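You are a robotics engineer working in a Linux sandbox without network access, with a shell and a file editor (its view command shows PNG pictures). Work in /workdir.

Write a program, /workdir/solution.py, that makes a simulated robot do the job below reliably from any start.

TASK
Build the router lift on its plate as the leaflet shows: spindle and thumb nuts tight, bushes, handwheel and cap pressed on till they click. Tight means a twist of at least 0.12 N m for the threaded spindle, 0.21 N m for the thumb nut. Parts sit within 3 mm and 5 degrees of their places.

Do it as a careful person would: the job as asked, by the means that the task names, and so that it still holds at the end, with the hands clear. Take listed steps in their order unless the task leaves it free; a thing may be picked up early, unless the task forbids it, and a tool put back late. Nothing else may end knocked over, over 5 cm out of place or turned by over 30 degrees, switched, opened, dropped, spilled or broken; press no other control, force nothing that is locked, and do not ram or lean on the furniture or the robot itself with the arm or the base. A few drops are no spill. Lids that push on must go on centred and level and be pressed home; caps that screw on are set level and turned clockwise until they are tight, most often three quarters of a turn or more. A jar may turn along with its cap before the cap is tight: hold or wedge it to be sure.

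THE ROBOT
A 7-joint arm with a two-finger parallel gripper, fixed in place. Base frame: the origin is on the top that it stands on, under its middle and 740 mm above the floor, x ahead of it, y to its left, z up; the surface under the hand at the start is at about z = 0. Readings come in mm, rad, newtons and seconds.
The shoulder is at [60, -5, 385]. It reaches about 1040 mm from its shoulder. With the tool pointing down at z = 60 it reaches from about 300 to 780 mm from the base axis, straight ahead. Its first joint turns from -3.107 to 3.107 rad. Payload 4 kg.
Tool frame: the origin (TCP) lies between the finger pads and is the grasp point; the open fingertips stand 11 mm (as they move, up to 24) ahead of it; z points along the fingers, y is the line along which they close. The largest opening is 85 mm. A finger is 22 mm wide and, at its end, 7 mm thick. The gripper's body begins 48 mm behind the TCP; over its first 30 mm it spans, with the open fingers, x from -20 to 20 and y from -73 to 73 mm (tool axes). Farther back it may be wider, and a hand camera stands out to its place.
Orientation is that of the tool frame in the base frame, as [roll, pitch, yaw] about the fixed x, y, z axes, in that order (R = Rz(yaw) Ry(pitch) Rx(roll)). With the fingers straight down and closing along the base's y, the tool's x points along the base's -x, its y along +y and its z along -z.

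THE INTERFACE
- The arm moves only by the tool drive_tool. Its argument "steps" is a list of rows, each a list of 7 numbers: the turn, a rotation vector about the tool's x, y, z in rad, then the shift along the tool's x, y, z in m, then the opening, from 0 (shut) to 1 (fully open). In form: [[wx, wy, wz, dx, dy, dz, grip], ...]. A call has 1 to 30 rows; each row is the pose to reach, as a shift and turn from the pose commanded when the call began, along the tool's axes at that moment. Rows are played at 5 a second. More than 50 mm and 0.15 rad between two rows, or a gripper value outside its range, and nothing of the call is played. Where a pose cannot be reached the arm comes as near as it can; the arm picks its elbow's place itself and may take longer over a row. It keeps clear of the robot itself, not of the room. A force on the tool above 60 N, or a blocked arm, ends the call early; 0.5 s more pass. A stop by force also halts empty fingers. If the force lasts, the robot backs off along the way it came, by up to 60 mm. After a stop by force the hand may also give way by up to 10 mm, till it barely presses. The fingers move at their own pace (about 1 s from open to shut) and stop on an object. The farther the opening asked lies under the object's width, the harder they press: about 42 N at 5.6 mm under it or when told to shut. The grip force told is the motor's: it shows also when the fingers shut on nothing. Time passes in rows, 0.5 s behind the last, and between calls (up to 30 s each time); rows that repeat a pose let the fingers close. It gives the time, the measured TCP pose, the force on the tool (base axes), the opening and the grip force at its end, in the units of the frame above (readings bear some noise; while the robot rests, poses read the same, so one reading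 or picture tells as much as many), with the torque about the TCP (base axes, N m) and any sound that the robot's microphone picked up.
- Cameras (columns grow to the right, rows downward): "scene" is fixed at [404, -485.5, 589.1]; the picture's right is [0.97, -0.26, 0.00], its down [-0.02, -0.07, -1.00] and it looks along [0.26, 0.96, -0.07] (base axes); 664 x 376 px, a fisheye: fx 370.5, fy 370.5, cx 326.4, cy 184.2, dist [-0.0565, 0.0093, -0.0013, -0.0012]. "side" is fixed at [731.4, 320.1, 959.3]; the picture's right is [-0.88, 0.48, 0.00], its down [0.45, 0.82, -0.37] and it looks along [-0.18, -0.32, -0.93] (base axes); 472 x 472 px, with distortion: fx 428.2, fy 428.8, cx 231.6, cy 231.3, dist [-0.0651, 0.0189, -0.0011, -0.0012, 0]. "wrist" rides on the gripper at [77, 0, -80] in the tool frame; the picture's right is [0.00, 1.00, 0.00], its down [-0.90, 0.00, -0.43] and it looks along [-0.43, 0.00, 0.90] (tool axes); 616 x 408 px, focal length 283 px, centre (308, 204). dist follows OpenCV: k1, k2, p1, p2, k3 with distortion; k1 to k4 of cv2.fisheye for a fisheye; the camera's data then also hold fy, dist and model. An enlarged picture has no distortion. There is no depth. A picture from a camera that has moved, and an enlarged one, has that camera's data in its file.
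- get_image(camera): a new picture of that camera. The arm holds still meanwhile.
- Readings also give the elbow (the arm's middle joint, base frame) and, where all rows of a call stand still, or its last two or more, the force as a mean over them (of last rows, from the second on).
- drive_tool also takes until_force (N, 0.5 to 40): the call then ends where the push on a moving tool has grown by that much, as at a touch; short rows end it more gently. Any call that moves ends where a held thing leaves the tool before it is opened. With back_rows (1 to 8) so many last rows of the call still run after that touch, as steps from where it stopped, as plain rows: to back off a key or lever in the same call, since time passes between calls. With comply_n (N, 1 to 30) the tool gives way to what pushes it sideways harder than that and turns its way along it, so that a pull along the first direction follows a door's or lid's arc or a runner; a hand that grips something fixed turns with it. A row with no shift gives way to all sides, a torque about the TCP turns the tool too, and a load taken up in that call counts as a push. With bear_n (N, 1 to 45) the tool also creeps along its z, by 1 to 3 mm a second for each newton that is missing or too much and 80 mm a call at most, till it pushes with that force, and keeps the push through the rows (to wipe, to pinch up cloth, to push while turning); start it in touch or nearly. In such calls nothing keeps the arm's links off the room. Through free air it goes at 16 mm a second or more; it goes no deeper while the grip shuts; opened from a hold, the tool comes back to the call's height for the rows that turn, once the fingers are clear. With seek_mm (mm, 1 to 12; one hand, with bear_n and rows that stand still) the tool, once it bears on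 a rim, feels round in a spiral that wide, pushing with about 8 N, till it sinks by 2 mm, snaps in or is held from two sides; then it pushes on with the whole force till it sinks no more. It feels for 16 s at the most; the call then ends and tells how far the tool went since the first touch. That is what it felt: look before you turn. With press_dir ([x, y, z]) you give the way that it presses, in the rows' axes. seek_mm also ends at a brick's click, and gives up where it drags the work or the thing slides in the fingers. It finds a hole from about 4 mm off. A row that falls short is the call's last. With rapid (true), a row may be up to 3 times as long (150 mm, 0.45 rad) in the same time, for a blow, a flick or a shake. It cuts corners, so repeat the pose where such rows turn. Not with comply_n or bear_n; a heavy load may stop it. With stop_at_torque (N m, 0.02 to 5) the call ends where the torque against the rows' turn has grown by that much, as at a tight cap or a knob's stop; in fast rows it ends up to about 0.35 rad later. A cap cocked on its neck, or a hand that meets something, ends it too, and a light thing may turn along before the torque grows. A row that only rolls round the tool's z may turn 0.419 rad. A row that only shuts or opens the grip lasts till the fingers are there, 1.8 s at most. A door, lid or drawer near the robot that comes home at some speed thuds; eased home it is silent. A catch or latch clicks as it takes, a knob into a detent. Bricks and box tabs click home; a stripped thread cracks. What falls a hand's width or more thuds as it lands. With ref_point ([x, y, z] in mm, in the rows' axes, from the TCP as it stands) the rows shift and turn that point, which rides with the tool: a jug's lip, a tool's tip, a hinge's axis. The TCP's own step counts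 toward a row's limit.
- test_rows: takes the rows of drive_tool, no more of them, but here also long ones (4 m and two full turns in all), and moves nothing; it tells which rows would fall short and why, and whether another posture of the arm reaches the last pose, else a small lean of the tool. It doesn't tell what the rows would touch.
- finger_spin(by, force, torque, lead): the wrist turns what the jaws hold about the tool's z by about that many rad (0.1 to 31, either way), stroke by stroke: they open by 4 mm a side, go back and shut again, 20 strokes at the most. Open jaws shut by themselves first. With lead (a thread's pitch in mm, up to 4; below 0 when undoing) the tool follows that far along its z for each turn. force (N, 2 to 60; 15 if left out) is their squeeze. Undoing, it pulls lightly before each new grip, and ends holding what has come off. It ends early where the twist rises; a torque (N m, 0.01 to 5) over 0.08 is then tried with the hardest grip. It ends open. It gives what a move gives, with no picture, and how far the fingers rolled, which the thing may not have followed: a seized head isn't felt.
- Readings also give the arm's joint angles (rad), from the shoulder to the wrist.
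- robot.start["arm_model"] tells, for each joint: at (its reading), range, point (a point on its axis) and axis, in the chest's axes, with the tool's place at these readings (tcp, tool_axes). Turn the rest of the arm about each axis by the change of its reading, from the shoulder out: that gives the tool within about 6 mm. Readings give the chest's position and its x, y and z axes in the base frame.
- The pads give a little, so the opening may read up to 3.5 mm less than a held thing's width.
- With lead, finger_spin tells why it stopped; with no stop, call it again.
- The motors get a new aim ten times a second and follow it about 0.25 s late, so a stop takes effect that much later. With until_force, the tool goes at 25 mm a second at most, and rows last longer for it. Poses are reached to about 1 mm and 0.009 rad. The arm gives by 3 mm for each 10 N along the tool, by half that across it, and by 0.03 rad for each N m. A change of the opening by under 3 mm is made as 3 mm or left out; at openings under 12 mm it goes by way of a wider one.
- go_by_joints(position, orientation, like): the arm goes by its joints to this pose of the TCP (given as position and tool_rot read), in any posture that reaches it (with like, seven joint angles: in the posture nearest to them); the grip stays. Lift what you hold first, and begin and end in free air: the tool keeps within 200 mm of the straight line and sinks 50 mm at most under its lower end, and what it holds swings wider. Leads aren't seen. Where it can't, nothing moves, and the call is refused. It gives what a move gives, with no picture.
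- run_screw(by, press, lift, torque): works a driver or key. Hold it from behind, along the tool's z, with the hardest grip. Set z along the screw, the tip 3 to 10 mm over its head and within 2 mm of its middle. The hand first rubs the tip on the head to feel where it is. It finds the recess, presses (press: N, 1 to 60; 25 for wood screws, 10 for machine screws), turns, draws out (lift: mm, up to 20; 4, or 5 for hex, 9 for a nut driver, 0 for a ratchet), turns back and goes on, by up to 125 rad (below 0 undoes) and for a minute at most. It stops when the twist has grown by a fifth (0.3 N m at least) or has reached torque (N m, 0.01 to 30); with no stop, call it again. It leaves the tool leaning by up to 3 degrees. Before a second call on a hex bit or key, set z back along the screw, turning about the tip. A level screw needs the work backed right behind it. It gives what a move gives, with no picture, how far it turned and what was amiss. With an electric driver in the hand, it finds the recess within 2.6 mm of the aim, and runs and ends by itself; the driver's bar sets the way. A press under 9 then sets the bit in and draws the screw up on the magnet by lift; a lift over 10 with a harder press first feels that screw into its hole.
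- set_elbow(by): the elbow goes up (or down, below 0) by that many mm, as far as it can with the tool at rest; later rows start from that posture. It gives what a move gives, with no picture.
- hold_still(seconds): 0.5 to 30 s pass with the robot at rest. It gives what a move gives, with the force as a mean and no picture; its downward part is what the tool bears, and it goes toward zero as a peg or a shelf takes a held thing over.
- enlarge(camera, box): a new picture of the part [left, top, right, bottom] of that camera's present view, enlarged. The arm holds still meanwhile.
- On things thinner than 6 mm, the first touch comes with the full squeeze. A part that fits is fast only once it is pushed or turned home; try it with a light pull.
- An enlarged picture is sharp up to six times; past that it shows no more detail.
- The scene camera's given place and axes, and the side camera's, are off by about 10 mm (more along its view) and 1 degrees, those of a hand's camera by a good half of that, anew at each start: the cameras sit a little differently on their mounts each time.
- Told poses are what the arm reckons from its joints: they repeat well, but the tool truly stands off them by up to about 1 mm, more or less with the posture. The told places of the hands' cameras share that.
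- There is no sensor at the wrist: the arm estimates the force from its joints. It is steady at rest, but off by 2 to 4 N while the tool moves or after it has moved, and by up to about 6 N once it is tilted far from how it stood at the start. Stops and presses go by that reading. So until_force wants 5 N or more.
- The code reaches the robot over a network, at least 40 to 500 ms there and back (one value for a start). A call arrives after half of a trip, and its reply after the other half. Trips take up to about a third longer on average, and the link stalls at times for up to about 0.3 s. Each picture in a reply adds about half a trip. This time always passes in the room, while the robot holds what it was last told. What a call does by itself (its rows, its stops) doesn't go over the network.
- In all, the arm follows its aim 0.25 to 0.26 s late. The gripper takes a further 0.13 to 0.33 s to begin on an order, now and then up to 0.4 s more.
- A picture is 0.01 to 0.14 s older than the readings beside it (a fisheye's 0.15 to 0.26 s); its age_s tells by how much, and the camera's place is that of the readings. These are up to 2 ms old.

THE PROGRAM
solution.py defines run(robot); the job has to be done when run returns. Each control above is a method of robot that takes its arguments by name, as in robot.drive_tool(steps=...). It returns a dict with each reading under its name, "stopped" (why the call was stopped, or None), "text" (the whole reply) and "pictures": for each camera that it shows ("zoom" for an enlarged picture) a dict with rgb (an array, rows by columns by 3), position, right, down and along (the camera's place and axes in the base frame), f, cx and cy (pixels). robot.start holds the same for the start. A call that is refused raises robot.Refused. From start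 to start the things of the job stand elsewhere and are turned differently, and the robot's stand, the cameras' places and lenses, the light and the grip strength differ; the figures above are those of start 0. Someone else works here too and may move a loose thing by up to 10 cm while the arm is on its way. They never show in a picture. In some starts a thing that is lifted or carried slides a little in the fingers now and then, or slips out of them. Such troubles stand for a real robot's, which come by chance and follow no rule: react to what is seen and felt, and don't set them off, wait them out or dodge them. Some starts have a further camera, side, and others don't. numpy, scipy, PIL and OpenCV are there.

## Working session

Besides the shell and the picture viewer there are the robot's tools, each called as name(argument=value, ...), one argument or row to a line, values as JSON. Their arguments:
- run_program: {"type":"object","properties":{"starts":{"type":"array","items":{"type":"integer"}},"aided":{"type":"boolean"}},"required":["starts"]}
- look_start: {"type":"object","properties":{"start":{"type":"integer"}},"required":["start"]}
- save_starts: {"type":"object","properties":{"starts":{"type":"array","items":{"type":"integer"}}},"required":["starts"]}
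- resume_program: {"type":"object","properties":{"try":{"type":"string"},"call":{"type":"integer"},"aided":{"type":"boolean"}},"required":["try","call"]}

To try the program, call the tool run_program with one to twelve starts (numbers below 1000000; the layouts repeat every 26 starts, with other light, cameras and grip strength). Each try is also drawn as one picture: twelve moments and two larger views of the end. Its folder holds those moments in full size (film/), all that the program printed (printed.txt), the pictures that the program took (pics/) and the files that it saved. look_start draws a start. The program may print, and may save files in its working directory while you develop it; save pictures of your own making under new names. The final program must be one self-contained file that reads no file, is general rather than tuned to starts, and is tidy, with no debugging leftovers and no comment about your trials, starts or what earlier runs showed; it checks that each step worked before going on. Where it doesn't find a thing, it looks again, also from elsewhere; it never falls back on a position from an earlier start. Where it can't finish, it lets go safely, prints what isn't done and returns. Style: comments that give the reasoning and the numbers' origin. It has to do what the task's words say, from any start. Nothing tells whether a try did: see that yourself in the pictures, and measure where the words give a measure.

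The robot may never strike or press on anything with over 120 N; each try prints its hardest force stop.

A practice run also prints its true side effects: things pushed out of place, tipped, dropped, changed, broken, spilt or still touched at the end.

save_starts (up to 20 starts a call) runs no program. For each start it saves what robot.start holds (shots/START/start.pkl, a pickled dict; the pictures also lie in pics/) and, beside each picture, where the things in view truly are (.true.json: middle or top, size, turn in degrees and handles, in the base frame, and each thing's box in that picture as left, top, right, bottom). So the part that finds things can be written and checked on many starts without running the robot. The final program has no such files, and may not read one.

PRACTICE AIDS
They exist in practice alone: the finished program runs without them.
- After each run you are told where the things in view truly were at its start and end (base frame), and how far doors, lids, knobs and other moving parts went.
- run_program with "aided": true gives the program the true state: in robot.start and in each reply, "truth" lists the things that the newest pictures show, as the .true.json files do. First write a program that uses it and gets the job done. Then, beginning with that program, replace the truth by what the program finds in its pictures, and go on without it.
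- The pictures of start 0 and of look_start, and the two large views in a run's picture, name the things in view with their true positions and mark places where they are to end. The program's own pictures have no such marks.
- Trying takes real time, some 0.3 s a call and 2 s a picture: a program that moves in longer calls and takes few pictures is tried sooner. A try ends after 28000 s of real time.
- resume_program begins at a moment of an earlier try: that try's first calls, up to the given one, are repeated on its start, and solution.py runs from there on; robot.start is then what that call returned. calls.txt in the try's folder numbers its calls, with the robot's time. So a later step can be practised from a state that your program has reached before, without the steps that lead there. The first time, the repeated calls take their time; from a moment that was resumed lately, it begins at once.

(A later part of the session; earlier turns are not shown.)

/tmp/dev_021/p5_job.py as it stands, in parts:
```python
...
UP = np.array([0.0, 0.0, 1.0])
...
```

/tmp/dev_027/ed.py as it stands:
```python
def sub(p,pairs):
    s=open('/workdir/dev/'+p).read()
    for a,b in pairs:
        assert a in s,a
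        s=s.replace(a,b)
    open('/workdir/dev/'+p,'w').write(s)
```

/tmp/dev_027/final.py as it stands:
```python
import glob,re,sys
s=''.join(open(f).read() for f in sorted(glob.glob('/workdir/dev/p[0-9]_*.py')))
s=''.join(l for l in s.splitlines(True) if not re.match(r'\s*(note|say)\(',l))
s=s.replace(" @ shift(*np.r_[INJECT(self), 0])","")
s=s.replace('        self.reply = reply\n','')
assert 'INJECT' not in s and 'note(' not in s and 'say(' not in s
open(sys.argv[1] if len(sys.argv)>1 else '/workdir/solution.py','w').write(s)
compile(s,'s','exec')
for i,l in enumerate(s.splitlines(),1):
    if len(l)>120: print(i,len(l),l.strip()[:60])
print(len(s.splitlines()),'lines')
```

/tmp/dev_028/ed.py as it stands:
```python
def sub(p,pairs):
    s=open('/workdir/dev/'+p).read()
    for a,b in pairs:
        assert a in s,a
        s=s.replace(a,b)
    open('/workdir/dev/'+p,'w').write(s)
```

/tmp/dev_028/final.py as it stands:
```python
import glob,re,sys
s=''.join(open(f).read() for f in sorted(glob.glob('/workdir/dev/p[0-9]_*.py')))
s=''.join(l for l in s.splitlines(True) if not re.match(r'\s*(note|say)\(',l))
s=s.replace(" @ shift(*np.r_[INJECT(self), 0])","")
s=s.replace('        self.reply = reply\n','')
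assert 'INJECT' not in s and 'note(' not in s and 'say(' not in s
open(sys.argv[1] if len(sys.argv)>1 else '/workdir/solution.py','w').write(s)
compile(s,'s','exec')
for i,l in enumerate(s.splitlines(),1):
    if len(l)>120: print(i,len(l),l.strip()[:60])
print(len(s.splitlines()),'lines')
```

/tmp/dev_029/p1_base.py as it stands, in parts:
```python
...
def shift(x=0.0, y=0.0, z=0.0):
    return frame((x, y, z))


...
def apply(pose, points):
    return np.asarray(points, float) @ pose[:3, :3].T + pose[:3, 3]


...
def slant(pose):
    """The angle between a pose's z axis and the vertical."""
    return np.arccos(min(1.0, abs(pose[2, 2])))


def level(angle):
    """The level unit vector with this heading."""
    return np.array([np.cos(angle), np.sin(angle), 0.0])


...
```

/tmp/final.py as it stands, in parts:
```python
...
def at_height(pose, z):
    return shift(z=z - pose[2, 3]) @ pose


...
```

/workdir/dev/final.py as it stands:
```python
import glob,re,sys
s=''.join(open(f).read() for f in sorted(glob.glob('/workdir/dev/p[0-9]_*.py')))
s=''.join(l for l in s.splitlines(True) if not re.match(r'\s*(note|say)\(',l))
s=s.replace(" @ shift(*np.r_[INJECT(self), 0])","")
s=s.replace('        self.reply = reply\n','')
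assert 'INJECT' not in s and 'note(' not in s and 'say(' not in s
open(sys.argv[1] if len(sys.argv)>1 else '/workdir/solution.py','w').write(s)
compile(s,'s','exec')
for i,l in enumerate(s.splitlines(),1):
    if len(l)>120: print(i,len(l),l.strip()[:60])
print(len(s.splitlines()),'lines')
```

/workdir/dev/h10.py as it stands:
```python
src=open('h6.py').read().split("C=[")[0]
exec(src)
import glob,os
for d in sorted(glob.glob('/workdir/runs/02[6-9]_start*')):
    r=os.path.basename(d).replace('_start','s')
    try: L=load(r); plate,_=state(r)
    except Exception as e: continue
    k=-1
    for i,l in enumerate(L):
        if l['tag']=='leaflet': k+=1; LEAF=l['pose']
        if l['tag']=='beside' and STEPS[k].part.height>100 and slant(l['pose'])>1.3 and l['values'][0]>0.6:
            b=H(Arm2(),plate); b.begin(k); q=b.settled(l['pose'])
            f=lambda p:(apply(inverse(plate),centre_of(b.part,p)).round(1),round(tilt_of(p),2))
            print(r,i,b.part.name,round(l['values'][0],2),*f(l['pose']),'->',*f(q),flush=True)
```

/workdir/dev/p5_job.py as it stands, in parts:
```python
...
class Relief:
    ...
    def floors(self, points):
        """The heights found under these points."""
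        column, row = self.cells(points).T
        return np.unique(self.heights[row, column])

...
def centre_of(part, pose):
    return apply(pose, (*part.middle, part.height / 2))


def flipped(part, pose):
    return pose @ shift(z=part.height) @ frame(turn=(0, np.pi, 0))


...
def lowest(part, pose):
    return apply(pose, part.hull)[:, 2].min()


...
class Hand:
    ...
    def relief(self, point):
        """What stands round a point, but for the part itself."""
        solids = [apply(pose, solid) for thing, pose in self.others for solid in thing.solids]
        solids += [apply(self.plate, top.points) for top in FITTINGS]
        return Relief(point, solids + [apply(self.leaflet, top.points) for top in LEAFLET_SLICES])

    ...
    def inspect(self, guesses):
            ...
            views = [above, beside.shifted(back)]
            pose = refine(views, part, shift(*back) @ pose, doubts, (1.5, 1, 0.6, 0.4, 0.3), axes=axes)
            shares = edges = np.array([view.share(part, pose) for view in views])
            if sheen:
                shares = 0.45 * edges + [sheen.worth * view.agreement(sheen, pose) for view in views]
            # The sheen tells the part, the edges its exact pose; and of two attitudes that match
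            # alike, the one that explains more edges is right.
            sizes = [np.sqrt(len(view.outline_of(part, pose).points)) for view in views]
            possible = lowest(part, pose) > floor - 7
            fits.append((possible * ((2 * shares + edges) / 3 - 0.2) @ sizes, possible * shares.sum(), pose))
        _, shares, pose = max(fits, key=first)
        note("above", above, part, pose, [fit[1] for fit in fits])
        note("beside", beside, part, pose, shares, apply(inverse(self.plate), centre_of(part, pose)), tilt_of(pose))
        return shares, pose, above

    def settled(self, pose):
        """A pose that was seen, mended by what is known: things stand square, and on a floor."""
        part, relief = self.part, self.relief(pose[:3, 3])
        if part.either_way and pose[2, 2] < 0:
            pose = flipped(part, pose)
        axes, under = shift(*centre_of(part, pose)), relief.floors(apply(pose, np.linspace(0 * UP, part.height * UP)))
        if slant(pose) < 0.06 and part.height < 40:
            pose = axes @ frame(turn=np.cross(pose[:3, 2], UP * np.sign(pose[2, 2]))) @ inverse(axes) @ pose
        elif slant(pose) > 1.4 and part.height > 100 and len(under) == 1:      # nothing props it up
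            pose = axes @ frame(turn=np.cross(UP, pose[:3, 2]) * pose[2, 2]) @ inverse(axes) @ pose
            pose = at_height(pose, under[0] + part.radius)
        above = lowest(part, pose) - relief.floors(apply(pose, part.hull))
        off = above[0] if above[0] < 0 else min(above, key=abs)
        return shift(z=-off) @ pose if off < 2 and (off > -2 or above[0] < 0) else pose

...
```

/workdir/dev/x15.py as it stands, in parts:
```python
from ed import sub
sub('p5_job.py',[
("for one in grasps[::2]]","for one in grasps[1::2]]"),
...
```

```bash
cd /workdir/dev; cat > /tmp/e.py <<'EOF'
from ed import sub
sub('p5_job.py',[
("""        axes, under = shift(*centre_of(part, pose)), relief.floors(apply(pose, np.linspace(0 * UP, part.height * UP)))
""","""        axes, under = shift(*centre_of(part, pose)), relief.floors(axis_of(part, pose))
"""),
("""        elif slant(pose) > 1.4 and part.height > 100 and len(under) == 1:      # nothing props it up
""","""        elif slant(pose) > 1.4 and part.height > 100 and abs(under + part.radius - axes[2, 3]).max() < 7:
            # Nothing props it up, so it lies level.
"""),
("""            possible = lowest(part, pose) > floor - 7
""","""            highest = relief.floors(axis_of(part, pose))[-1] + 12 if sheen else np.inf
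            possible = floor - 7 < lowest(part, pose) < highest
"""),
("""def flipped(part, pose):""","""def axis_of(part, pose):
    return apply(pose, np.linspace(0, part.height)[:, None] * UP)


def flipped(part, pose):"""),
])
EOF
PYTHONPATH=. python3 /tmp/e.py; grep -n "def floors" -A5 p5_job.py
```

```text
88:    def floors(self, points):
89-        """The heights found under these points."""
90-        column, row = self.cells(points).T
91-        return np.unique(self.heights[row, column])
92-
93-    def room(self, balls, way=(0, 0, 0)):
--
389:    def floors_at(self, view, pixel):
390-        """The heights on which a part may lie that shows at a pixel: the table, the board, or
391-        any level of the lift. None on the leaflet, or so far off the board that walls may be near."""
392-        spot = view.on_plane(pixel, 10)
393-        along, behind, _ = apply(inverse(self.leaflet), spot)
394-        x, y, _ = apply(inverse(self.plate), spot)
```

```bash
cd /workdir/dev; cat > /tmp/e.py <<'EOF'
from ed import sub
sub('p5_job.py',[
("""        elif slant(pose) > 1.4 and part.height > 100 and abs(under + part.radius - axes[2, 3]).max() < 7:
            # Nothing props it up, so it lies level.
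""","""        elif slant(pose) > 1.4 and part.height > 100 and np.ptp(under) < 3 and abs(lying - axes[2, 3]) < 8:
            # Nothing props it up, so it lies level.
"""),
("""        if slant(pose) < 0.06 and part.height < 40:
""","""        lying = under[-1] + part.radius
        if slant(pose) < 0.06 and part.height < 40:
"""),
("at_height(pose, under[0] + part.radius)","at_height(pose, lying)"),
])
EOF
PYTHONPATH=. python3 /tmp/e.py; python3 h6.py 0 > /tmp/h60.txt & python3 h6.py 1 > /tmp/h61.txt; wait; cat /tmp/h60.txt /tmp/h61.txt; timeout 200 python3 h10.py | grep -E "029s13[0459] (17|11[79]|13[58]|15[03])|027s107 (86|9)|026s7"; python3 final.py /tmp/final.py; python3 unused.py
```

```text
029s130 46 guide rod was 0.9 [ 39. 132. -15.] 1.57 now 1.4 [ 36. 130. -10.] 1.54 9
029s130 67 guide rod was 0.97 [ 39. 134.  -4.] 1.39 now 1.55 [ 37. 129. -11.] 1.57 8
029s138 110 threaded spindle was 0.59 [46. 45. 26.] 1.24 now 0.67 [54. 32. 60.] 2.17 14
027s107 86 guide rod was 1.37 [ 29. -48.  27.] 1.36 now 1.34 [ 29. -48.  27.] 1.78 6
029s135 119 threaded spindle was 0.75 [ 72. 159.  -7.] 1.61 now 1.42 [ 72. 154. -11.] 1.57 13
029s130 174 guide rod was 1.26 [  -2. -216.    4.] 1.58 now 1.39 [  -3. -216.   12.] 1.45 10
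029s139 138 threaded spindle was 0.76 [   0. -214.    3.] 1.52 now 1.49 [   0. -215.    1.] 1.54 15
027s107 78 guide rod was 1.46 [ 6. 41. 10.] 1.57 now 1.27 [18. 46.  3.] 1.57 8
029s130 54 guide rod was 1.06 [ 38. 132.  -3.] 1.76 now 1.54 [ 37. 129. -11.] 1.49 9
029s130 84 guide rod was 0.97 [ 13. 114. -15.] 1.53 now 1.63 [ 16. 113. -12.] 1.56 7
029s138 126 threaded spindle was 0.69 [53. 29. 49.] 1.25 now 0.55 [49. 36.  8.] 1.53 15
029s134 117 threaded spindle was 0.72 [-50. 122. -12.] 1.61 now 1.25 [-49. 123. -12.] 1.58 13
029s133 110 threaded spindle was 0.84 [ 66. -72.  32.] 2.0 now 1.62 [ 66. -72.  32.] 2.01 16
026s87 29 guide rod was 1.51 [27. -1. 17.] 1.58 now 1.49 [27. -1. 17.] 1.58 6
027s114 129 threaded spindle was 0.96 [ 41.  86. -14.] 1.55 now 1.43 [ 42.  87. -15.] 1.56 15
027s105 32 guide rod was 1.87 [-48.  11.  89.] 0.0 now 1.84 [-48.  11.  89.] 0.0 6
026s78 139 pillar tube 1.37 [155.7 -55.1  15.5] 1.46 -> [155.7 -55.1  15. ] 1.46
026s78 145 pillar tube 1.8 [  -0.2 -215.1    8.7] 1.57 -> [  -0.2 -215.1    9. ] 1.57
027s107 86 guide rod 1.37 [ 28.9 -47.7  26.5] 1.36 -> [ 28.9 -47.7  25.6] 1.36
027s107 92 guide rod 1.12 [  -1.6 -215.3    6. ] 1.58 -> [  -1.6 -215.3    6. ] 1.57
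027s107 95 guide rod 1.17 [  -3.4 -215.3    6.8] 1.54 -> [  -3.4 -215.3    6. ] 1.57
027s107 97 guide rod 1.24 [233.9  66.2  48.9] 1.55 -> [233.9  66.2  48.9] 1.55
027s107 99 guide rod 0.72 [235.5  68.5  41.9] 1.64 -> [235.5  68.5  41.9] 1.5
029s130 117 guide rod 0.99 [ 15.2 113.8 -16.4] 1.61 -> [ 15.2 113.8 -13.4] 1.57
029s130 119 guide rod 0.98 [124.3 133.2 -13.2] 1.57 -> [124.3 133.2  -8.9] 1.57
029s130 135 guide rod 0.95 [ 14.1 114.1 -15.5] 1.61 -> [ 14.1 114.1 -13.4] 1.57
029s130 153 guide rod 0.96 [ 13.5 114.2 -14.6] 1.53 -> [ 13.5 114.2 -13.4] 1.57
029s130 172 guide rod 0.96 [132.6 160.7 -12. ] 1.6 -> [132.6 160.7  37.8] 1.54
029s130 174 guide rod 1.26 [  -2.2 -216.2    4.5] 1.58 -> [  -2.2 -216.2    6. ] 1.57
029s130 176 guide rod 1.07 [124.1 133.4 -12.8] 1.57 -> [124.1 133.4  -8.9] 1.57
029s134 117 threaded spindle 0.72 [-50.2 121.8 -11.9] 1.61 -> [-50.2 121.8 -12.4] 1.57
029s135 119 threaded spindle 0.75 [ 71.7 158.8  -7.3] 1.61 -> [ 71.7 158.8 -13.2] 1.57
029s135 150 threaded spindle 0.61 [   1.6 -215.8    1.4] 1.53 -> [   1.6 -215.8    6. ] 1.57
029s135 153 threaded spindle 0.63 [   2.1 -215.5    1.1] 1.54 -> [   2.1 -215.5    6. ] 1.57
029s139 135 threaded spindle 0.76 [   0.1 -214.4    3.2] 1.53 -> [   0.1 -214.4    6. ] 1.57
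029s139 138 threaded spindle 0.76 [   0.2 -214.3    3.3] 1.52 -> [   0.2 -214.3    6. ] 1.57
1781 lines
def run
def __init__
def __init__
arg seen_from eye
def __init__
def __init__
def __init__
def __init__
arg seen_from eye
def __init__
def __init__
```

```bash
cd /workdir/dev; rm -rf /tmp/dev_030; mkdir /tmp/dev_030; cp p*.py /tmp/dev_030/; python3 final.py; cp /workdir/solution.py /tmp/solution_030.py; grep -nE "open\(|pickle|truth|note\(|say\(" /workdir/solution.py
```

```text
1781 lines
```

run_program(
  starts=[13,14,15,16,17,18,19,20,21,22,23,24],
  aided=false,
)

```text
start 13: the program ran to its end; ended at 1473 s after 548 calls; force stops 0; side effects: none; picture: runs/030_start13/film.png
truly, at the start (base frame, mm): lift carriage middle [728.0, -240.0, 31.0], turned 135.0 degrees; lift bridge middle [647.0, 53.0, 33.0], turned 135.0 degrees; thrust bearing middle [746.0, -102.0, 26.0], turned 135.0 degrees; brass collar middle [788.0, -60.0, 29.0], turned 135.0 degrees; scale ring middle [527.0, 202.0, 24.0], turned 135.0 degrees; guide rod middle [375.0, 57.0, 79.0], turned 135.0 degrees; rubber buffer middle [796.0, -152.0, 24.0], turned 135.0 degrees; pillar tube middle [424.0, 106.0, 74.0], turned 135.0 degrees; pillar washer middle [470.0, 152.0, 33.0], turned 135.0 degrees; guide rod middle [332.0, 99.0, 79.0], turned 135.0 degrees; rubber buffer middle [845.0, -201.0, 24.0], turned 135.0 degrees; pillar tube middle [382.0, 149.0, 74.0], turned 135.0 degrees; pillar washer middle [428.0, 195.0, 33.0], turned 135.0 degrees; threaded spindle middle [290.0, 142.0, 92.0], turned 135.0 degrees; handwheel middle [474.0, 255.0, 37.0], turned 135.0 degrees; hub cap middle [421.0, 308.0, 28.0], turned 135.0 degrees
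truly, at the end (base frame, mm): lift carriage middle [565.0, -28.0, 69.0], turned 134.0 degrees; lift bridge middle [541.0, -52.0, 142.0], turned 135.0 degrees; thrust bearing middle [541.0, -52.0, 44.0], turned -172.0 degrees; brass collar middle [541.0, -52.0, 146.0], turned -176.0 degrees; scale ring middle [541.0, -52.0, 160.0], turned -176.0 degrees; guide rod middle [582.0, -95.0, 89.0], turned 124.0 degrees; rubber buffer middle [583.0, -95.0, 54.0], turned 144.0 degrees; pillar tube middle [613.0, -127.0, 83.0], turned 117.0 degrees; pillar washer middle [614.0, -128.0, 149.0], turned 112.0 degrees; guide rod middle [498.0, -10.0, 89.0], turned -143.0 degrees; rubber buffer middle [499.0, -10.0, 54.0], turned -116.0 degrees; pillar tube middle [467.0, 22.0, 83.0], turned -159.0 degrees; pillar washer middle [467.0, 23.0, 149.0], turned -111.0 degrees; threaded spindle middle [541.0, -52.0, 112.0], turned 154.0 degrees; handwheel middle [541.0, -52.0, 183.0], turned 148.0 degrees; hub cap middle [541.0, -52.0, 204.0], turned 140.0 degrees
The router lift is built.

start 14: the program ran to its end; ended at 1605 s after 551 calls; force stops 0; side effects: none; picture: runs/030_start14/film.png
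truly, at the start (base frame, mm): lift carriage middle [657.0, -99.0, 31.0], turned 135.0 degrees; lift bridge middle [576.0, 194.0, 33.0], turned 135.0 degrees; thrust bearing middle [675.0, 39.0, 26.0], turned 135.0 degrees; brass collar middle [718.0, 81.0, 29.0], turned 135.0 degrees; scale ring middle [456.0, 343.0, 24.0], turned 135.0 degrees; guide rod middle [304.0, 198.0, 79.0], turned 135.0 degrees; rubber buffer middle [725.0, -11.0, 24.0], turned 135.0 degrees; pillar tube middle [354.0, 247.0, 74.0], turned 135.0 degrees; pillar washer middle [400.0, 293.0, 33.0], turned 135.0 degrees; guide rod middle [262.0, 240.0, 79.0], turned 135.0 degrees; rubber buffer middle [774.0, -60.0, 24.0], turned 135.0 degrees; pillar tube middle [311.0, 290.0, 74.0], turned 135.0 degrees; pillar washer middle [357.0, 336.0, 33.0], turned 135.0 degrees; threaded spindle middle [219.0, 283.0, 92.0], turned 135.0 degrees; handwheel middle [403.0, 396.0, 37.0], turned 135.0 degrees; hub cap middle [350.0, 449.0, 28.0], turned 135.0 degrees
truly, at the end (base frame, mm): lift carriage middle [495.0, 113.0, 69.0], turned 135.0 degrees; lift bridge middle [470.0, 88.0, 142.0], turned 135.0 degrees; thrust bearing middle [470.0, 88.0, 44.0], turned 177.0 degrees; brass collar middle [471.0, 88.0, 146.0], turned 175.0 degrees; scale ring middle [470.0, 88.0, 160.0], turned -177.0 degrees; guide rod middle [512.0, 46.0, 89.0], turned 97.0 degrees; rubber buffer middle [513.0, 45.0, 54.0], turned 135.0 degrees; pillar tube middle [544.0, 14.0, 83.0], turned 96.0 degrees; pillar washer middle [544.0, 14.0, 149.0], turned 101.0 degrees; guide rod middle [427.0, 131.0, 89.0], turned 174.0 degrees; rubber buffer middle [428.0, 130.0, 54.0], turned -133.0 degrees; pillar tube middle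 [396.0, 162.0, 83.0], turned 176.0 degrees; pillar washer middle [395.0, 162.0, 149.0], turned 176.0 degrees; threaded spindle middle [470.0, 88.0, 112.0], turned 125.0 degrees; handwheel middle [470.0, 88.0, 183.0], turned 122.0 degrees; hub cap middle [470.0, 88.0, 204.0], turned 123.0 degrees
The router lift is built.

start 15: the program ran to its end; ended at 1428 s after 543 calls; force stops 0; side effects: none; picture: runs/030_start15/film.png
truly, at the start (base frame, mm): lift carriage middle [657.0, -99.0, 31.0], turned 135.0 degrees; lift bridge middle [576.0, 195.0, 33.0], turned 135.0 degrees; thrust bearing middle [675.0, 39.0, 26.0], turned 135.0 degrees; brass collar middle [718.0, 82.0, 29.0], turned 135.0 degrees; scale ring middle [456.0, 343.0, 24.0], turned 135.0 degrees; guide rod middle [304.0, 198.0, 79.0], turned 135.0 degrees; rubber buffer middle [725.0, -10.0, 24.0], turned 135.0 degrees; pillar tube middle [353.0, 248.0, 74.0], turned 135.0 degrees; pillar washer middle [399.0, 294.0, 33.0], turned 135.0 degrees; guide rod middle [262.0, 241.0, 79.0], turned 135.0 degrees; rubber buffer middle [774.0, -60.0, 24.0], turned 135.0 degrees; pillar tube middle [311.0, 290.0, 74.0], turned 135.0 degrees; pillar washer middle [357.0, 336.0, 33.0], turned 135.0 degrees; threaded spindle middle [219.0, 283.0, 92.0], turned 135.0 degrees; handwheel middle [403.0, 396.0, 37.0], turned 135.0 degrees; hub cap middle [350.0, 449.0, 28.0], turned 135.0 degrees
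truly, at the end (base frame, mm): lift carriage middle [495.0, 113.0, 69.0], turned 134.0 degrees; lift bridge middle [471.0, 89.0, 142.0], turned 135.0 degrees; thrust bearing middle [470.0, 88.0, 44.0], turned 177.0 degrees; brass collar middle [471.0, 89.0, 146.0], turned 172.0 degrees; scale ring middle [471.0, 89.0, 160.0], turned -178.0 degrees; guide rod middle [513.0, 46.0, 89.0], turned 97.0 degrees; rubber buffer middle [513.0, 46.0, 54.0], turned 138.0 degrees; pillar tube middle [544.0, 14.0, 83.0], turned 108.0 degrees; pillar washer middle [545.0, 13.0, 149.0], turned 95.0 degrees; guide rod middle [428.0, 131.0, 89.0], turned 172.0 degrees; rubber buffer middle [429.0, 131.0, 54.0], turned -131.0 degrees; pillar tube middle [396.0, 162.0, 83.0], turned 176.0 degrees; pillar washer middle [396.0, 162.0, 149.0], turned 176.0 degrees; threaded spindle middle [471.0, 89.0, 112.0], turned 126.0 degrees; handwheel middle [471.0, 89.0, 183.0], turned 131.0 degrees; hub cap middle [471.0, 89.0, 204.0], turned 123.0 degrees
The router lift is built.

start 16: the program ran to its end; ended at 1457 s after 560 calls; force stops 0; side effects: none; picture: runs/030_start16/film.png
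truly, at the start (base frame, mm): lift carriage middle [728.0, -170.0, 31.0], turned 135.0 degrees; lift bridge middle [647.0, 124.0, 33.0], turned 135.0 degrees; thrust bearing middle [746.0, -32.0, 26.0], turned 135.0 degrees; brass collar middle [788.0, 11.0, 29.0], turned 135.0 degrees; scale ring middle [527.0, 272.0, 24.0], turned 135.0 degrees; guide rod middle [375.0, 127.0, 79.0], turned 135.0 degrees; rubber buffer middle [796.0, -81.0, 24.0], turned 135.0 degrees; pillar tube middle [424.0, 177.0, 74.0], turned 135.0 degrees; pillar washer middle [470.0, 223.0, 33.0], turned 135.0 degrees; guide rod middle [332.0, 170.0, 79.0], turned 135.0 degrees; rubber buffer middle [845.0, -130.0, 24.0], turned 135.0 degrees; pillar tube middle [382.0, 219.0, 74.0], turned 135.0 degrees; pillar washer middle [428.0, 265.0, 33.0], turned 135.0 degrees; threaded spindle middle [290.0, 212.0, 92.0], turned 135.0 degrees; handwheel middle [474.0, 325.0, 37.0], turned 135.0 degrees; hub cap middle [421.0, 378.0, 28.0], turned 135.0 degrees
truly, at the end (base frame, mm): lift carriage middle [566.0, 43.0, 69.0], turned 135.0 degrees; lift bridge middle [542.0, 18.0, 142.0], turned 135.0 degrees; thrust bearing middle [541.0, 18.0, 44.0], turned -178.0 degrees; brass collar middle [542.0, 18.0, 146.0], turned 179.0 degrees; scale ring middle [542.0, 19.0, 160.0], turned 179.0 degrees; guide rod middle [584.0, -24.0, 89.0], turned 114.0 degrees; rubber buffer middle [584.0, -25.0, 54.0], turned 139.0 degrees; pillar tube middle [616.0, -56.0, 83.0], turned 113.0 degrees; pillar washer middle [615.0, -57.0, 149.0], turned 92.0 degrees; guide rod middle [499.0, 60.0, 89.0], turned -137.0 degrees; rubber buffer middle [499.0, 60.0, 54.0], turned -140.0 degrees; pillar tube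 middle [467.0, 92.0, 83.0], turned -168.0 degrees; pillar washer middle [466.0, 91.0, 149.0], turned -168.0 degrees; threaded spindle middle [542.0, 18.0, 112.0], turned 143.0 degrees; handwheel middle [542.0, 18.0, 183.0], turned 142.0 degrees; hub cap middle [542.0, 18.0, 204.0], turned 133.0 degrees
The router lift is built.

start 17: the program ran to its end; ended at 1760 s after 685 calls; force stops 0; side effects: none; picture: runs/030_start17/film.png
truly, at the start (base frame, mm): lift carriage middle [693.0, -134.0, 31.0], turned 135.0 degrees; lift bridge middle [612.0, 159.0, 33.0], turned 135.0 degrees; thrust bearing middle [711.0, 4.0, 26.0], turned 135.0 degrees; brass collar middle [753.0, 46.0, 29.0], turned 135.0 degrees; scale ring middle [491.0, 308.0, 24.0], turned 135.0 degrees; guide rod middle [339.0, 163.0, 79.0], turned 135.0 degrees; rubber buffer middle [760.0, -46.0, 24.0], turned 135.0 degrees; pillar tube middle [389.0, 212.0, 74.0], turned 135.0 degrees; pillar washer middle [435.0, 258.0, 33.0], turned 135.0 degrees; guide rod middle [297.0, 205.0, 79.0], turned 135.0 degrees; rubber buffer middle [810.0, -95.0, 24.0], turned 135.0 degrees; pillar tube middle [346.0, 255.0, 74.0], turned 135.0 degrees; pillar washer middle [392.0, 301.0, 33.0], turned 135.0 degrees; threaded spindle middle [254.0, 248.0, 92.0], turned 135.0 degrees; handwheel middle [438.0, 361.0, 37.0], turned 135.0 degrees; hub cap middle [385.0, 414.0, 28.0], turned 135.0 degrees
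truly, at the end (base frame, mm): lift carriage middle [530.0, 77.0, 69.0], turned 134.0 degrees; lift bridge middle [506.0, 53.0, 142.0], turned 135.0 degrees; thrust bearing middle [505.0, 53.0, 44.0], turned 178.0 degrees; brass collar middle [506.0, 53.0, 146.0], turned 150.0 degrees; scale ring middle [506.0, 53.0, 160.0], turned -171.0 degrees; guide rod middle [547.0, 10.0, 89.0], turned 105.0 degrees; rubber buffer middle [548.0, 10.0, 54.0], turned 135.0 degrees; pillar tube middle [579.0, -21.0, 83.0], turned 102.0 degrees; pillar washer middle [579.0, -22.0, 149.0], turned 112.0 degrees; guide rod middle [463.0, 96.0, 89.0], turned -176.0 degrees; rubber buffer middle [463.0, 96.0, 54.0], turned -135.0 degrees; pillar tube middle [432.0, 127.0, 83.0], turned -163.0 degrees; pillar washer middle [432.0, 127.0, 149.0], turned -172.0 degrees; threaded spindle middle [505.0, 53.0, 112.0], turned 129.0 degrees; handwheel middle [505.0, 53.0, 183.0], turned 136.0 degrees; hub cap middle [505.0, 53.0, 204.0], turned 128.0 degrees
The router lift is built.

start 18: the program ran to its end; ended at 1536 s after 542 calls; force stops 0; side effects: none; picture: runs/030_start18/film.png
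truly, at the start (base frame, mm): lift carriage middle [728.0, -240.0, 31.0], turned 135.0 degrees; lift bridge middle [647.0, 53.0, 33.0], turned 135.0 degrees; thrust bearing middle [746.0, -102.0, 26.0], turned 135.0 degrees; brass collar middle [788.0, -60.0, 29.0], turned 135.0 degrees; scale ring middle [527.0, 202.0, 24.0], turned 135.0 degrees; guide rod middle [375.0, 57.0, 79.0], turned 135.0 degrees; rubber buffer middle [796.0, -152.0, 24.0], turned 135.0 degrees; pillar tube middle [424.0, 106.0, 74.0], turned 135.0 degrees; pillar washer middle [470.0, 152.0, 33.0], turned 135.0 degrees; guide rod middle [332.0, 99.0, 79.0], turned 135.0 degrees; rubber buffer middle [845.0, -201.0, 24.0], turned 135.0 degrees; pillar tube middle [382.0, 149.0, 74.0], turned 135.0 degrees; pillar washer middle [428.0, 195.0, 33.0], turned 135.0 degrees; threaded spindle middle [290.0, 142.0, 92.0], turned 135.0 degrees; handwheel middle [474.0, 255.0, 37.0], turned 135.0 degrees; hub cap middle [421.0, 308.0, 28.0], turned 135.0 degrees
truly, at the end (base frame, mm): lift carriage middle [566.0, -29.0, 69.0], turned 134.0 degrees; lift bridge middle [541.0, -53.0, 142.0], turned 135.0 degrees; thrust bearing middle [540.0, -53.0, 44.0], turned -173.0 degrees; brass collar middle [541.0, -53.0, 146.0], turned -174.0 degrees; scale ring middle [541.0, -53.0, 160.0], turned -174.0 degrees; guide rod middle [583.0, -96.0, 89.0], turned 125.0 degrees; rubber buffer middle [583.0, -96.0, 54.0], turned 148.0 degrees; pillar tube middle [615.0, -127.0, 83.0], turned 117.0 degrees; pillar washer middle [614.0, -128.0, 149.0], turned 112.0 degrees; guide rod middle [499.0, -10.0, 89.0], turned -141.0 degrees; rubber buffer middle [499.0, -10.0, 54.0], turned -123.0 degrees;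 pillar tube middle [467.0, 21.0, 83.0], turned -160.0 degrees; pillar washer middle [467.0, 21.0, 149.0], turned -178.0 degrees; threaded spindle middle [541.0, -53.0, 112.0], turned 155.0 degrees; handwheel middle [541.0, -53.0, 183.0], turned 148.0 degrees; hub cap middle [541.0, -53.0, 204.0], turned 139.0 degrees
The router lift is built.

start 19: the program ran to its end; ended at 1474 s after 536 calls; force stops 0; side effects: none; picture: runs/030_start19/film.png
truly, at the start (base frame, mm): lift carriage middle [728.0, -170.0, 31.0], turned 135.0 degrees; lift bridge middle [647.0, 124.0, 33.0], turned 135.0 degrees; thrust bearing middle [746.0, -32.0, 26.0], turned 135.0 degrees; brass collar middle [788.0, 11.0, 29.0], turned 135.0 degrees; scale ring middle [527.0, 272.0, 24.0], turned 135.0 degrees; guide rod middle [375.0, 127.0, 79.0], turned 135.0 degrees; rubber buffer middle [795.0, -81.0, 24.0], turned 135.0 degrees; pillar tube middle [424.0, 177.0, 74.0], turned 135.0 degrees; pillar washer middle [470.0, 223.0, 33.0], turned 135.0 degrees; guide rod middle [332.0, 170.0, 79.0], turned 135.0 degrees; rubber buffer middle [845.0, -131.0, 24.0], turned 135.0 degrees; pillar tube middle [382.0, 219.0, 74.0], turned 135.0 degrees; pillar washer middle [428.0, 265.0, 33.0], turned 135.0 degrees; threaded spindle middle [290.0, 212.0, 92.0], turned 135.0 degrees; handwheel middle [474.0, 325.0, 37.0], turned 135.0 degrees; hub cap middle [421.0, 378.0, 28.0], turned 135.0 degrees
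truly, at the end (base frame, mm): lift carriage middle [566.0, 42.0, 69.0], turned 135.0 degrees; lift bridge middle [541.0, 17.0, 142.0], turned 135.0 degrees; thrust bearing middle [541.0, 17.0, 44.0], turned -178.0 degrees; brass collar middle [542.0, 18.0, 146.0], turned -180.0 degrees; scale ring middle [542.0, 18.0, 160.0], turned -167.0 degrees; guide rod middle [583.0, -25.0, 89.0], turned 116.0 degrees; rubber buffer middle [584.0, -25.0, 54.0], turned 135.0 degrees; pillar tube middle [615.0, -58.0, 83.0], turned 109.0 degrees; pillar washer middle [615.0, -57.0, 149.0], turned 92.0 degrees; guide rod middle [499.0, 60.0, 89.0], turned 178.0 degrees; rubber buffer middle [499.0, 59.0, 54.0], turned -118.0 degrees; pillar tube middle [467.0, 91.0, 83.0], turned -169.0 degrees; pillar washer middle [467.0, 91.0, 149.0], turned -171.0 degrees; threaded spindle middle [541.0, 17.0, 112.0], turned 151.0 degrees; handwheel middle [541.0, 17.0, 183.0], turned 142.0 degrees; hub cap middle [541.0, 17.0, 204.0], turned 129.0 degrees
The router lift is built.

start 20: the program ran to its end; ended at 1727 s after 625 calls; force stops 0; side effects: none; picture: runs/030_start20/film.png
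truly, at the start (base frame, mm): lift carriage middle [728.0, -240.0, 31.0], turned 135.0 degrees; lift bridge middle [647.0, 53.0, 33.0], turned 135.0 degrees; thrust bearing middle [746.0, -102.0, 26.0], turned 135.0 degrees; brass collar middle [788.0, -60.0, 29.0], turned 135.0 degrees; scale ring middle [527.0, 202.0, 24.0], turned 135.0 degrees; guide rod middle [375.0, 57.0, 79.0], turned 135.0 degrees; rubber buffer middle [796.0, -152.0, 24.0], turned 135.0 degrees; pillar tube middle [424.0, 106.0, 74.0], turned 135.0 degrees; pillar washer middle [470.0, 152.0, 33.0], turned 135.0 degrees; guide rod middle [332.0, 99.0, 79.0], turned 135.0 degrees; rubber buffer middle [845.0, -201.0, 24.0], turned 135.0 degrees; pillar tube middle [382.0, 149.0, 74.0], turned 135.0 degrees; pillar washer middle [428.0, 195.0, 33.0], turned 135.0 degrees; threaded spindle middle [290.0, 142.0, 92.0], turned 135.0 degrees; handwheel middle [474.0, 255.0, 37.0], turned 135.0 degrees; hub cap middle [421.0, 308.0, 28.0], turned 135.0 degrees
truly, at the end (base frame, mm): lift carriage middle [566.0, -28.0, 69.0], turned 135.0 degrees; lift bridge middle [541.0, -52.0, 142.0], turned 135.0 degrees; thrust bearing middle [541.0, -53.0, 44.0], turned -172.0 degrees; brass collar middle [541.0, -52.0, 146.0], turned -74.0 degrees; scale ring middle [541.0, -52.0, 160.0], turned -175.0 degrees; guide rod middle [583.0, -95.0, 89.0], turned 126.0 degrees; rubber buffer middle [584.0, -96.0, 54.0], turned 147.0 degrees; pillar tube middle [616.0, -127.0, 83.0], turned 118.0 degrees; pillar washer middle [615.0, -127.0, 149.0], turned 111.0 degrees; guide rod middle [499.0, -10.0, 89.0], turned -140.0 degrees; rubber buffer middle [498.0, -11.0, 54.0], turned -128.0 degrees; pillar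 tube middle [467.0, 21.0, 83.0], turned -159.0 degrees; pillar washer middle [466.0, 21.0, 149.0], turned -157.0 degrees; threaded spindle middle [541.0, -53.0, 112.0], turned 156.0 degrees; handwheel middle [541.0, -53.0, 183.0], turned 149.0 degrees; hub cap middle [541.0, -53.0, 204.0], turned 141.0 degrees
The router lift is built.

start 21: the program ran to its end; ended at 1529 s after 534 calls; force stops 0; side effects: none; picture: runs/030_start21/film.png
truly, at the start (base frame, mm): lift carriage middle [728.0, -241.0, 31.0], turned 135.0 degrees; lift bridge middle [647.0, 53.0, 33.0], turned 135.0 degrees; thrust bearing middle [746.0, -103.0, 26.0], turned 135.0 degrees; brass collar middle [788.0, -60.0, 29.0], turned 135.0 degrees; scale ring middle [527.0, 202.0, 24.0], turned 135.0 degrees; guide rod middle [375.0, 57.0, 79.0], turned 135.0 degrees; rubber buffer middle [795.0, -152.0, 24.0], turned 135.0 degrees; pillar tube middle [424.0, 106.0, 74.0], turned 135.0 degrees; pillar washer middle [470.0, 152.0, 33.0], turned 135.0 degrees; guide rod middle [332.0, 99.0, 79.0], turned 135.0 degrees; rubber buffer middle [845.0, -202.0, 24.0], turned 135.0 degrees; pillar tube middle [382.0, 148.0, 74.0], turned 135.0 degrees; pillar washer middle [428.0, 194.0, 33.0], turned 135.0 degrees; threaded spindle middle [290.0, 141.0, 92.0], turned 135.0 degrees; handwheel middle [474.0, 255.0, 37.0], turned 135.0 degrees; hub cap middle [421.0, 308.0, 28.0], turned 135.0 degrees
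truly, at the end (base frame, mm): lift carriage middle [566.0, -28.0, 69.0], turned 135.0 degrees; lift bridge middle [541.0, -53.0, 142.0], turned 135.0 degrees; thrust bearing middle [541.0, -53.0, 44.0], turned -175.0 degrees; brass collar middle [542.0, -53.0, 146.0], turned -175.0 degrees; scale ring middle [541.0, -52.0, 160.0], turned -175.0 degrees; guide rod middle [584.0, -95.0, 89.0], turned 126.0 degrees; rubber buffer middle [584.0, -95.0, 54.0], turned 153.0 degrees; pillar tube middle [616.0, -127.0, 83.0], turned 116.0 degrees; pillar washer middle [615.0, -127.0, 149.0], turned 113.0 degrees; guide rod middle [499.0, -10.0, 89.0], turned -140.0 degrees; rubber buffer middle [499.0, -11.0, 54.0], turned -121.0 degrees; pillar tube middle [467.0, 21.0, 83.0], turned -156.0 degrees; pillar washer middle [467.0, 21.0, 149.0], turned -158.0 degrees; threaded spindle middle [542.0, -53.0, 112.0], turned 152.0 degrees; handwheel middle [542.0, -53.0, 183.0], turned 148.0 degrees; hub cap middle [542.0, -53.0, 203.0], turned 139.0 degrees
The router lift is built.

start 22: the program ran to its end; ended at 1574 s after 553 calls; force stops 0; side effects: none; picture: runs/030_start22/film.png
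truly, at the start (base frame, mm): lift carriage middle [693.0, -205.0, 31.0], turned 135.0 degrees; lift bridge middle [612.0, 89.0, 33.0], turned 135.0 degrees; thrust bearing middle [711.0, -67.0, 26.0], turned 135.0 degrees; brass collar middle [753.0, -24.0, 29.0], turned 135.0 degrees; scale ring middle [491.0, 237.0, 24.0], turned 135.0 degrees; guide rod middle [339.0, 92.0, 79.0], turned 135.0 degrees; rubber buffer middle [760.0, -116.0, 24.0], turned 135.0 degrees; pillar tube middle [389.0, 142.0, 74.0], turned 135.0 degrees; pillar washer middle [435.0, 188.0, 33.0], turned 135.0 degrees; guide rod middle [297.0, 134.0, 79.0], turned 135.0 degrees; rubber buffer middle [810.0, -166.0, 24.0], turned 135.0 degrees; pillar tube middle [346.0, 184.0, 74.0], turned 135.0 degrees; pillar washer middle [392.0, 230.0, 33.0], turned 135.0 degrees; threaded spindle middle [254.0, 177.0, 92.0], turned 135.0 degrees; handwheel middle [438.0, 290.0, 37.0], turned 135.0 degrees; hub cap middle [385.0, 343.0, 28.0], turned 135.0 degrees
truly, at the end (base frame, mm): lift carriage middle [530.0, 7.0, 69.0], turned 135.0 degrees; lift bridge middle [506.0, -18.0, 142.0], turned 135.0 degrees; thrust bearing middle [505.0, -17.0, 44.0], turned -176.0 degrees; brass collar middle [506.0, -18.0, 146.0], turned -178.0 degrees; scale ring middle [506.0, -17.0, 160.0], turned -179.0 degrees; guide rod middle [548.0, -60.0, 89.0], turned 118.0 degrees; rubber buffer middle [548.0, -60.0, 54.0], turned 144.0 degrees; pillar tube middle [580.0, -93.0, 83.0], turned 112.0 degrees; pillar washer middle [580.0, -92.0, 149.0], turned 120.0 degrees; guide rod middle [463.0, 25.0, 89.0], turned -135.0 degrees; rubber buffer middle [463.0, 25.0, 54.0], turned -124.0 degrees; pillar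 tube middle [431.0, 57.0, 83.0], turned -167.0 degrees; pillar washer middle [431.0, 56.0, 149.0], turned -167.0 degrees; threaded spindle middle [506.0, -18.0, 112.0], turned 145.0 degrees; handwheel middle [506.0, -18.0, 183.0], turned 143.0 degrees; hub cap middle [506.0, -18.0, 204.0], turned 134.0 degrees
The router lift is built.

start 23: the program ran to its end; ended at 1407 s after 538 calls; force stops 0; side effects: none; picture: runs/030_start23/film.png
truly, at the start (base frame, mm): lift carriage middle [728.0, -170.0, 31.0], turned 135.0 degrees; lift bridge middle [647.0, 124.0, 33.0], turned 135.0 degrees; thrust bearing middle [746.0, -32.0, 26.0], turned 135.0 degrees; brass collar middle [788.0, 11.0, 29.0], turned 135.0 degrees; scale ring middle [527.0, 272.0, 24.0], turned 135.0 degrees; guide rod middle [375.0, 127.0, 79.0], turned 135.0 degrees; rubber buffer middle [796.0, -81.0, 24.0], turned 135.0 degrees; pillar tube middle [424.0, 177.0, 74.0], turned 135.0 degrees; pillar washer middle [470.0, 223.0, 33.0], turned 135.0 degrees; guide rod middle [332.0, 170.0, 79.0], turned 135.0 degrees; rubber buffer middle [845.0, -130.0, 24.0], turned 135.0 degrees; pillar tube middle [382.0, 219.0, 74.0], turned 135.0 degrees; pillar washer middle [428.0, 265.0, 33.0], turned 135.0 degrees; threaded spindle middle [290.0, 212.0, 92.0], turned 135.0 degrees; handwheel middle [474.0, 325.0, 37.0], turned 135.0 degrees; hub cap middle [421.0, 378.0, 28.0], turned 135.0 degrees
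truly, at the end (base frame, mm): lift carriage middle [566.0, 42.0, 69.0], turned 134.0 degrees; lift bridge middle [541.0, 17.0, 142.0], turned 135.0 degrees; thrust bearing middle [541.0, 17.0, 44.0], turned -176.0 degrees; brass collar middle [542.0, 18.0, 146.0], turned 179.0 degrees; scale ring middle [542.0, 18.0, 160.0], turned -168.0 degrees; guide rod middle [583.0, -25.0, 89.0], turned 113.0 degrees; rubber buffer middle [584.0, -26.0, 54.0], turned 149.0 degrees; pillar tube middle [615.0, -58.0, 83.0], turned 112.0 degrees; pillar washer middle [615.0, -57.0, 149.0], turned 114.0 degrees; guide rod middle [499.0, 60.0, 89.0], turned 180.0 degrees; rubber buffer middle [498.0, 60.0, 54.0], turned -127.0 degrees; pillar tube middle [467.0, 91.0, 83.0], turned -169.0 degrees; pillar washer middle [466.0, 91.0, 149.0], turned -172.0 degrees; threaded spindle middle [541.0, 17.0, 112.0], turned 145.0 degrees; handwheel middle [541.0, 17.0, 183.0], turned 142.0 degrees; hub cap middle [541.0, 17.0, 204.0], turned 134.0 degrees
The router lift is built.

start 24: the program ran to its end; ended at 1783 s after 633 calls; force stops 0; side effects: none; picture: runs/030_start24/film.png
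truly, at the start (base frame, mm): lift carriage middle [657.0, -99.0, 31.0], turned 135.0 degrees; lift bridge middle [576.0, 194.0, 33.0], turned 135.0 degrees; thrust bearing middle [675.0, 39.0, 26.0], turned 135.0 degrees; brass collar middle [718.0, 81.0, 29.0], turned 135.0 degrees; scale ring middle [456.0, 343.0, 24.0], turned 135.0 degrees; guide rod middle [304.0, 198.0, 79.0], turned 135.0 degrees; rubber buffer middle [725.0, -11.0, 24.0], turned 135.0 degrees; pillar tube middle [354.0, 247.0, 74.0], turned 135.0 degrees; pillar washer middle [400.0, 293.0, 33.0], turned 135.0 degrees; guide rod middle [262.0, 240.0, 79.0], turned 135.0 degrees; rubber buffer middle [774.0, -60.0, 24.0], turned 135.0 degrees; pillar tube middle [311.0, 290.0, 74.0], turned 135.0 degrees; pillar washer middle [357.0, 336.0, 33.0], turned 135.0 degrees; threaded spindle middle [219.0, 283.0, 92.0], turned 135.0 degrees; handwheel middle [403.0, 396.0, 37.0], turned 135.0 degrees; hub cap middle [350.0, 449.0, 28.0], turned 135.0 degrees
truly, at the end (base frame, mm): lift carriage middle [495.0, 113.0, 69.0], turned 135.0 degrees; lift bridge middle [470.0, 89.0, 142.0], turned 135.0 degrees; thrust bearing middle [470.0, 89.0, 44.0], turned 177.0 degrees; brass collar middle [470.0, 89.0, 146.0], turned 172.0 degrees; scale ring middle [470.0, 89.0, 160.0], turned -179.0 degrees; guide rod middle [512.0, 46.0, 89.0], turned 99.0 degrees; rubber buffer middle [513.0, 46.0, 54.0], turned 134.0 degrees; pillar tube middle [545.0, 15.0, 83.0], turned 95.0 degrees; pillar washer middle [544.0, 15.0, 149.0], turned 114.0 degrees; guide rod middle [428.0, 131.0, 89.0], turned -142.0 degrees; rubber buffer middle [427.0, 131.0, 54.0], turned -132.0 degrees; pillar tube middle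 [396.0, 163.0, 83.0], turned 176.0 degrees; pillar washer middle [396.0, 163.0, 149.0], turned 155.0 degrees; threaded spindle middle [470.0, 89.0, 112.0], turned 127.0 degrees; handwheel middle [470.0, 89.0, 183.0], turned 131.0 degrees; hub cap middle [470.0, 89.0, 203.0], turned 124.0 degrees
The router lift is built.
```

```bash
cd /workdir; cmp solution.py /tmp/solution_030.py && echo same-as-run; ls runs/030_start13 runs/030_start13/film; head -c 1500 runs/030_start13/calls.txt; echo; grep -n "finger_spin" runs/030_start13/calls.txt | cut -c1-400; for s in $(seq 13 24); do echo "$s: $(cat runs/030_start$s/printed.txt | tr '\n' ' ')"; done
```

```text
same-as-run
runs/030_start13:
calls.txt
film
film.png
pics
printed.txt
solution.py

runs/030_start13/film:
00_0s.png
01_43s.png
02_85s.png
03_124s.png
04_181s.png
05_264s.png
06_418s.png
07_684s.png
08_894s.png
09_1071s.png
10_1262s.png
11_1473s.png
1 0.1 s get_image
2 1.6 s drive_tool
3 9.4 s go_by_joints
4 9.5 s get_image
5 12.4 s drive_tool
6 12.5 s enlarge
7 16.4 s drive_tool
8 16.5 s enlarge
9 18.4 s drive_tool
10 18.5 s enlarge
11 21.4 s drive_tool
12 21.5 s enlarge
13 24.1 s drive_tool
14 24.2 s enlarge
15 25.7 s drive_tool
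16 25.9 s enlarge
17 28.6 s drive_tool
18 28.7 s enlarge
19 31.3 s drive_tool
20 31.4 s enlarge
21 33.0 s drive_tool
22 33.1 s enlarge
23 35.6 s drive_tool
24 42.9 s go_by_joints
25 45.0 s drive_tool
26 45.1 s enlarge
27 45.2 s enlarge
28 45.4 s enlarge
29 45.6 s enlarge
30 49.9 s drive_tool
31 50.0 s enlarge
32 54.3 s drive_tool
33 54.4 s enlarge
34 55.5 s drive_tool
35 57.2 s drive_tool
36 58.8 s drive_tool
37 60.4 s drive_tool
38 65.0 s drive_tool
39 65.1 s enlarge
40 65.4 s enlarge
41 67.2 s drive_tool
42 69.6 s drive_tool
43 70.6 s drive_tool
44 72.4 s drive_tool
45 74.0 s drive_tool
46 76.1 s drive_tool
47 76.2 s enlarge
48 79.5 s drive_tool
49 79.6 s enlarge
50 79.8 s enlarge
51 80.0 s enlarge
52 80.2 s enlarge
53 84.5 s drive_tool
54 84.7 s enlarge
55 88.7 s drive_tool
56 88.8 s enlarge
57 89.9 s drive_tool
58 92.5 s drive_tool
59 94.2 s drive_tool
60 95.8 s drive_tool
61 101.2 s drive_tool
62 101.3 s enlarge
63 101.9 s enlarge
64 103.6 s drive_tool
65 106.2 s drive_tool
66 108.1 s drive_tool
67 109.5 s drive_tool
68 110.7 s drive_tool
69 113.5 s drive_tool
70 113.6 s enlarge
71 116.9 s drive_tool
72 117.1 s enlarge
73 117.2 s enlarge
74 117.4 s enlarge
75 117.6 s enlarge
76 120.7 s dri
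242:242 500.9 s finger_spin
243:243 554.4 s finger_spin
458:458 1008.6 s finger_spin
459:459 1071.3 s finger_spin
460:460 1129.5 s finger_spin
489:489 1261.7 s finger_spin
490:490 1324.2 s finger_spin
491:491 1367.6 s finger_spin
13: The router lift is built. 
14: The router lift is built. 
15: The router lift is built. 
16: The router lift is built. 
17: The router lift is built. 
18: The router lift is built. 
19: The router lift is built. 
20: The router lift is built. 
21: The router lift is built. 
22: The router lift is built. 
23: The router lift is built. 
24: The router lift is built. 
```

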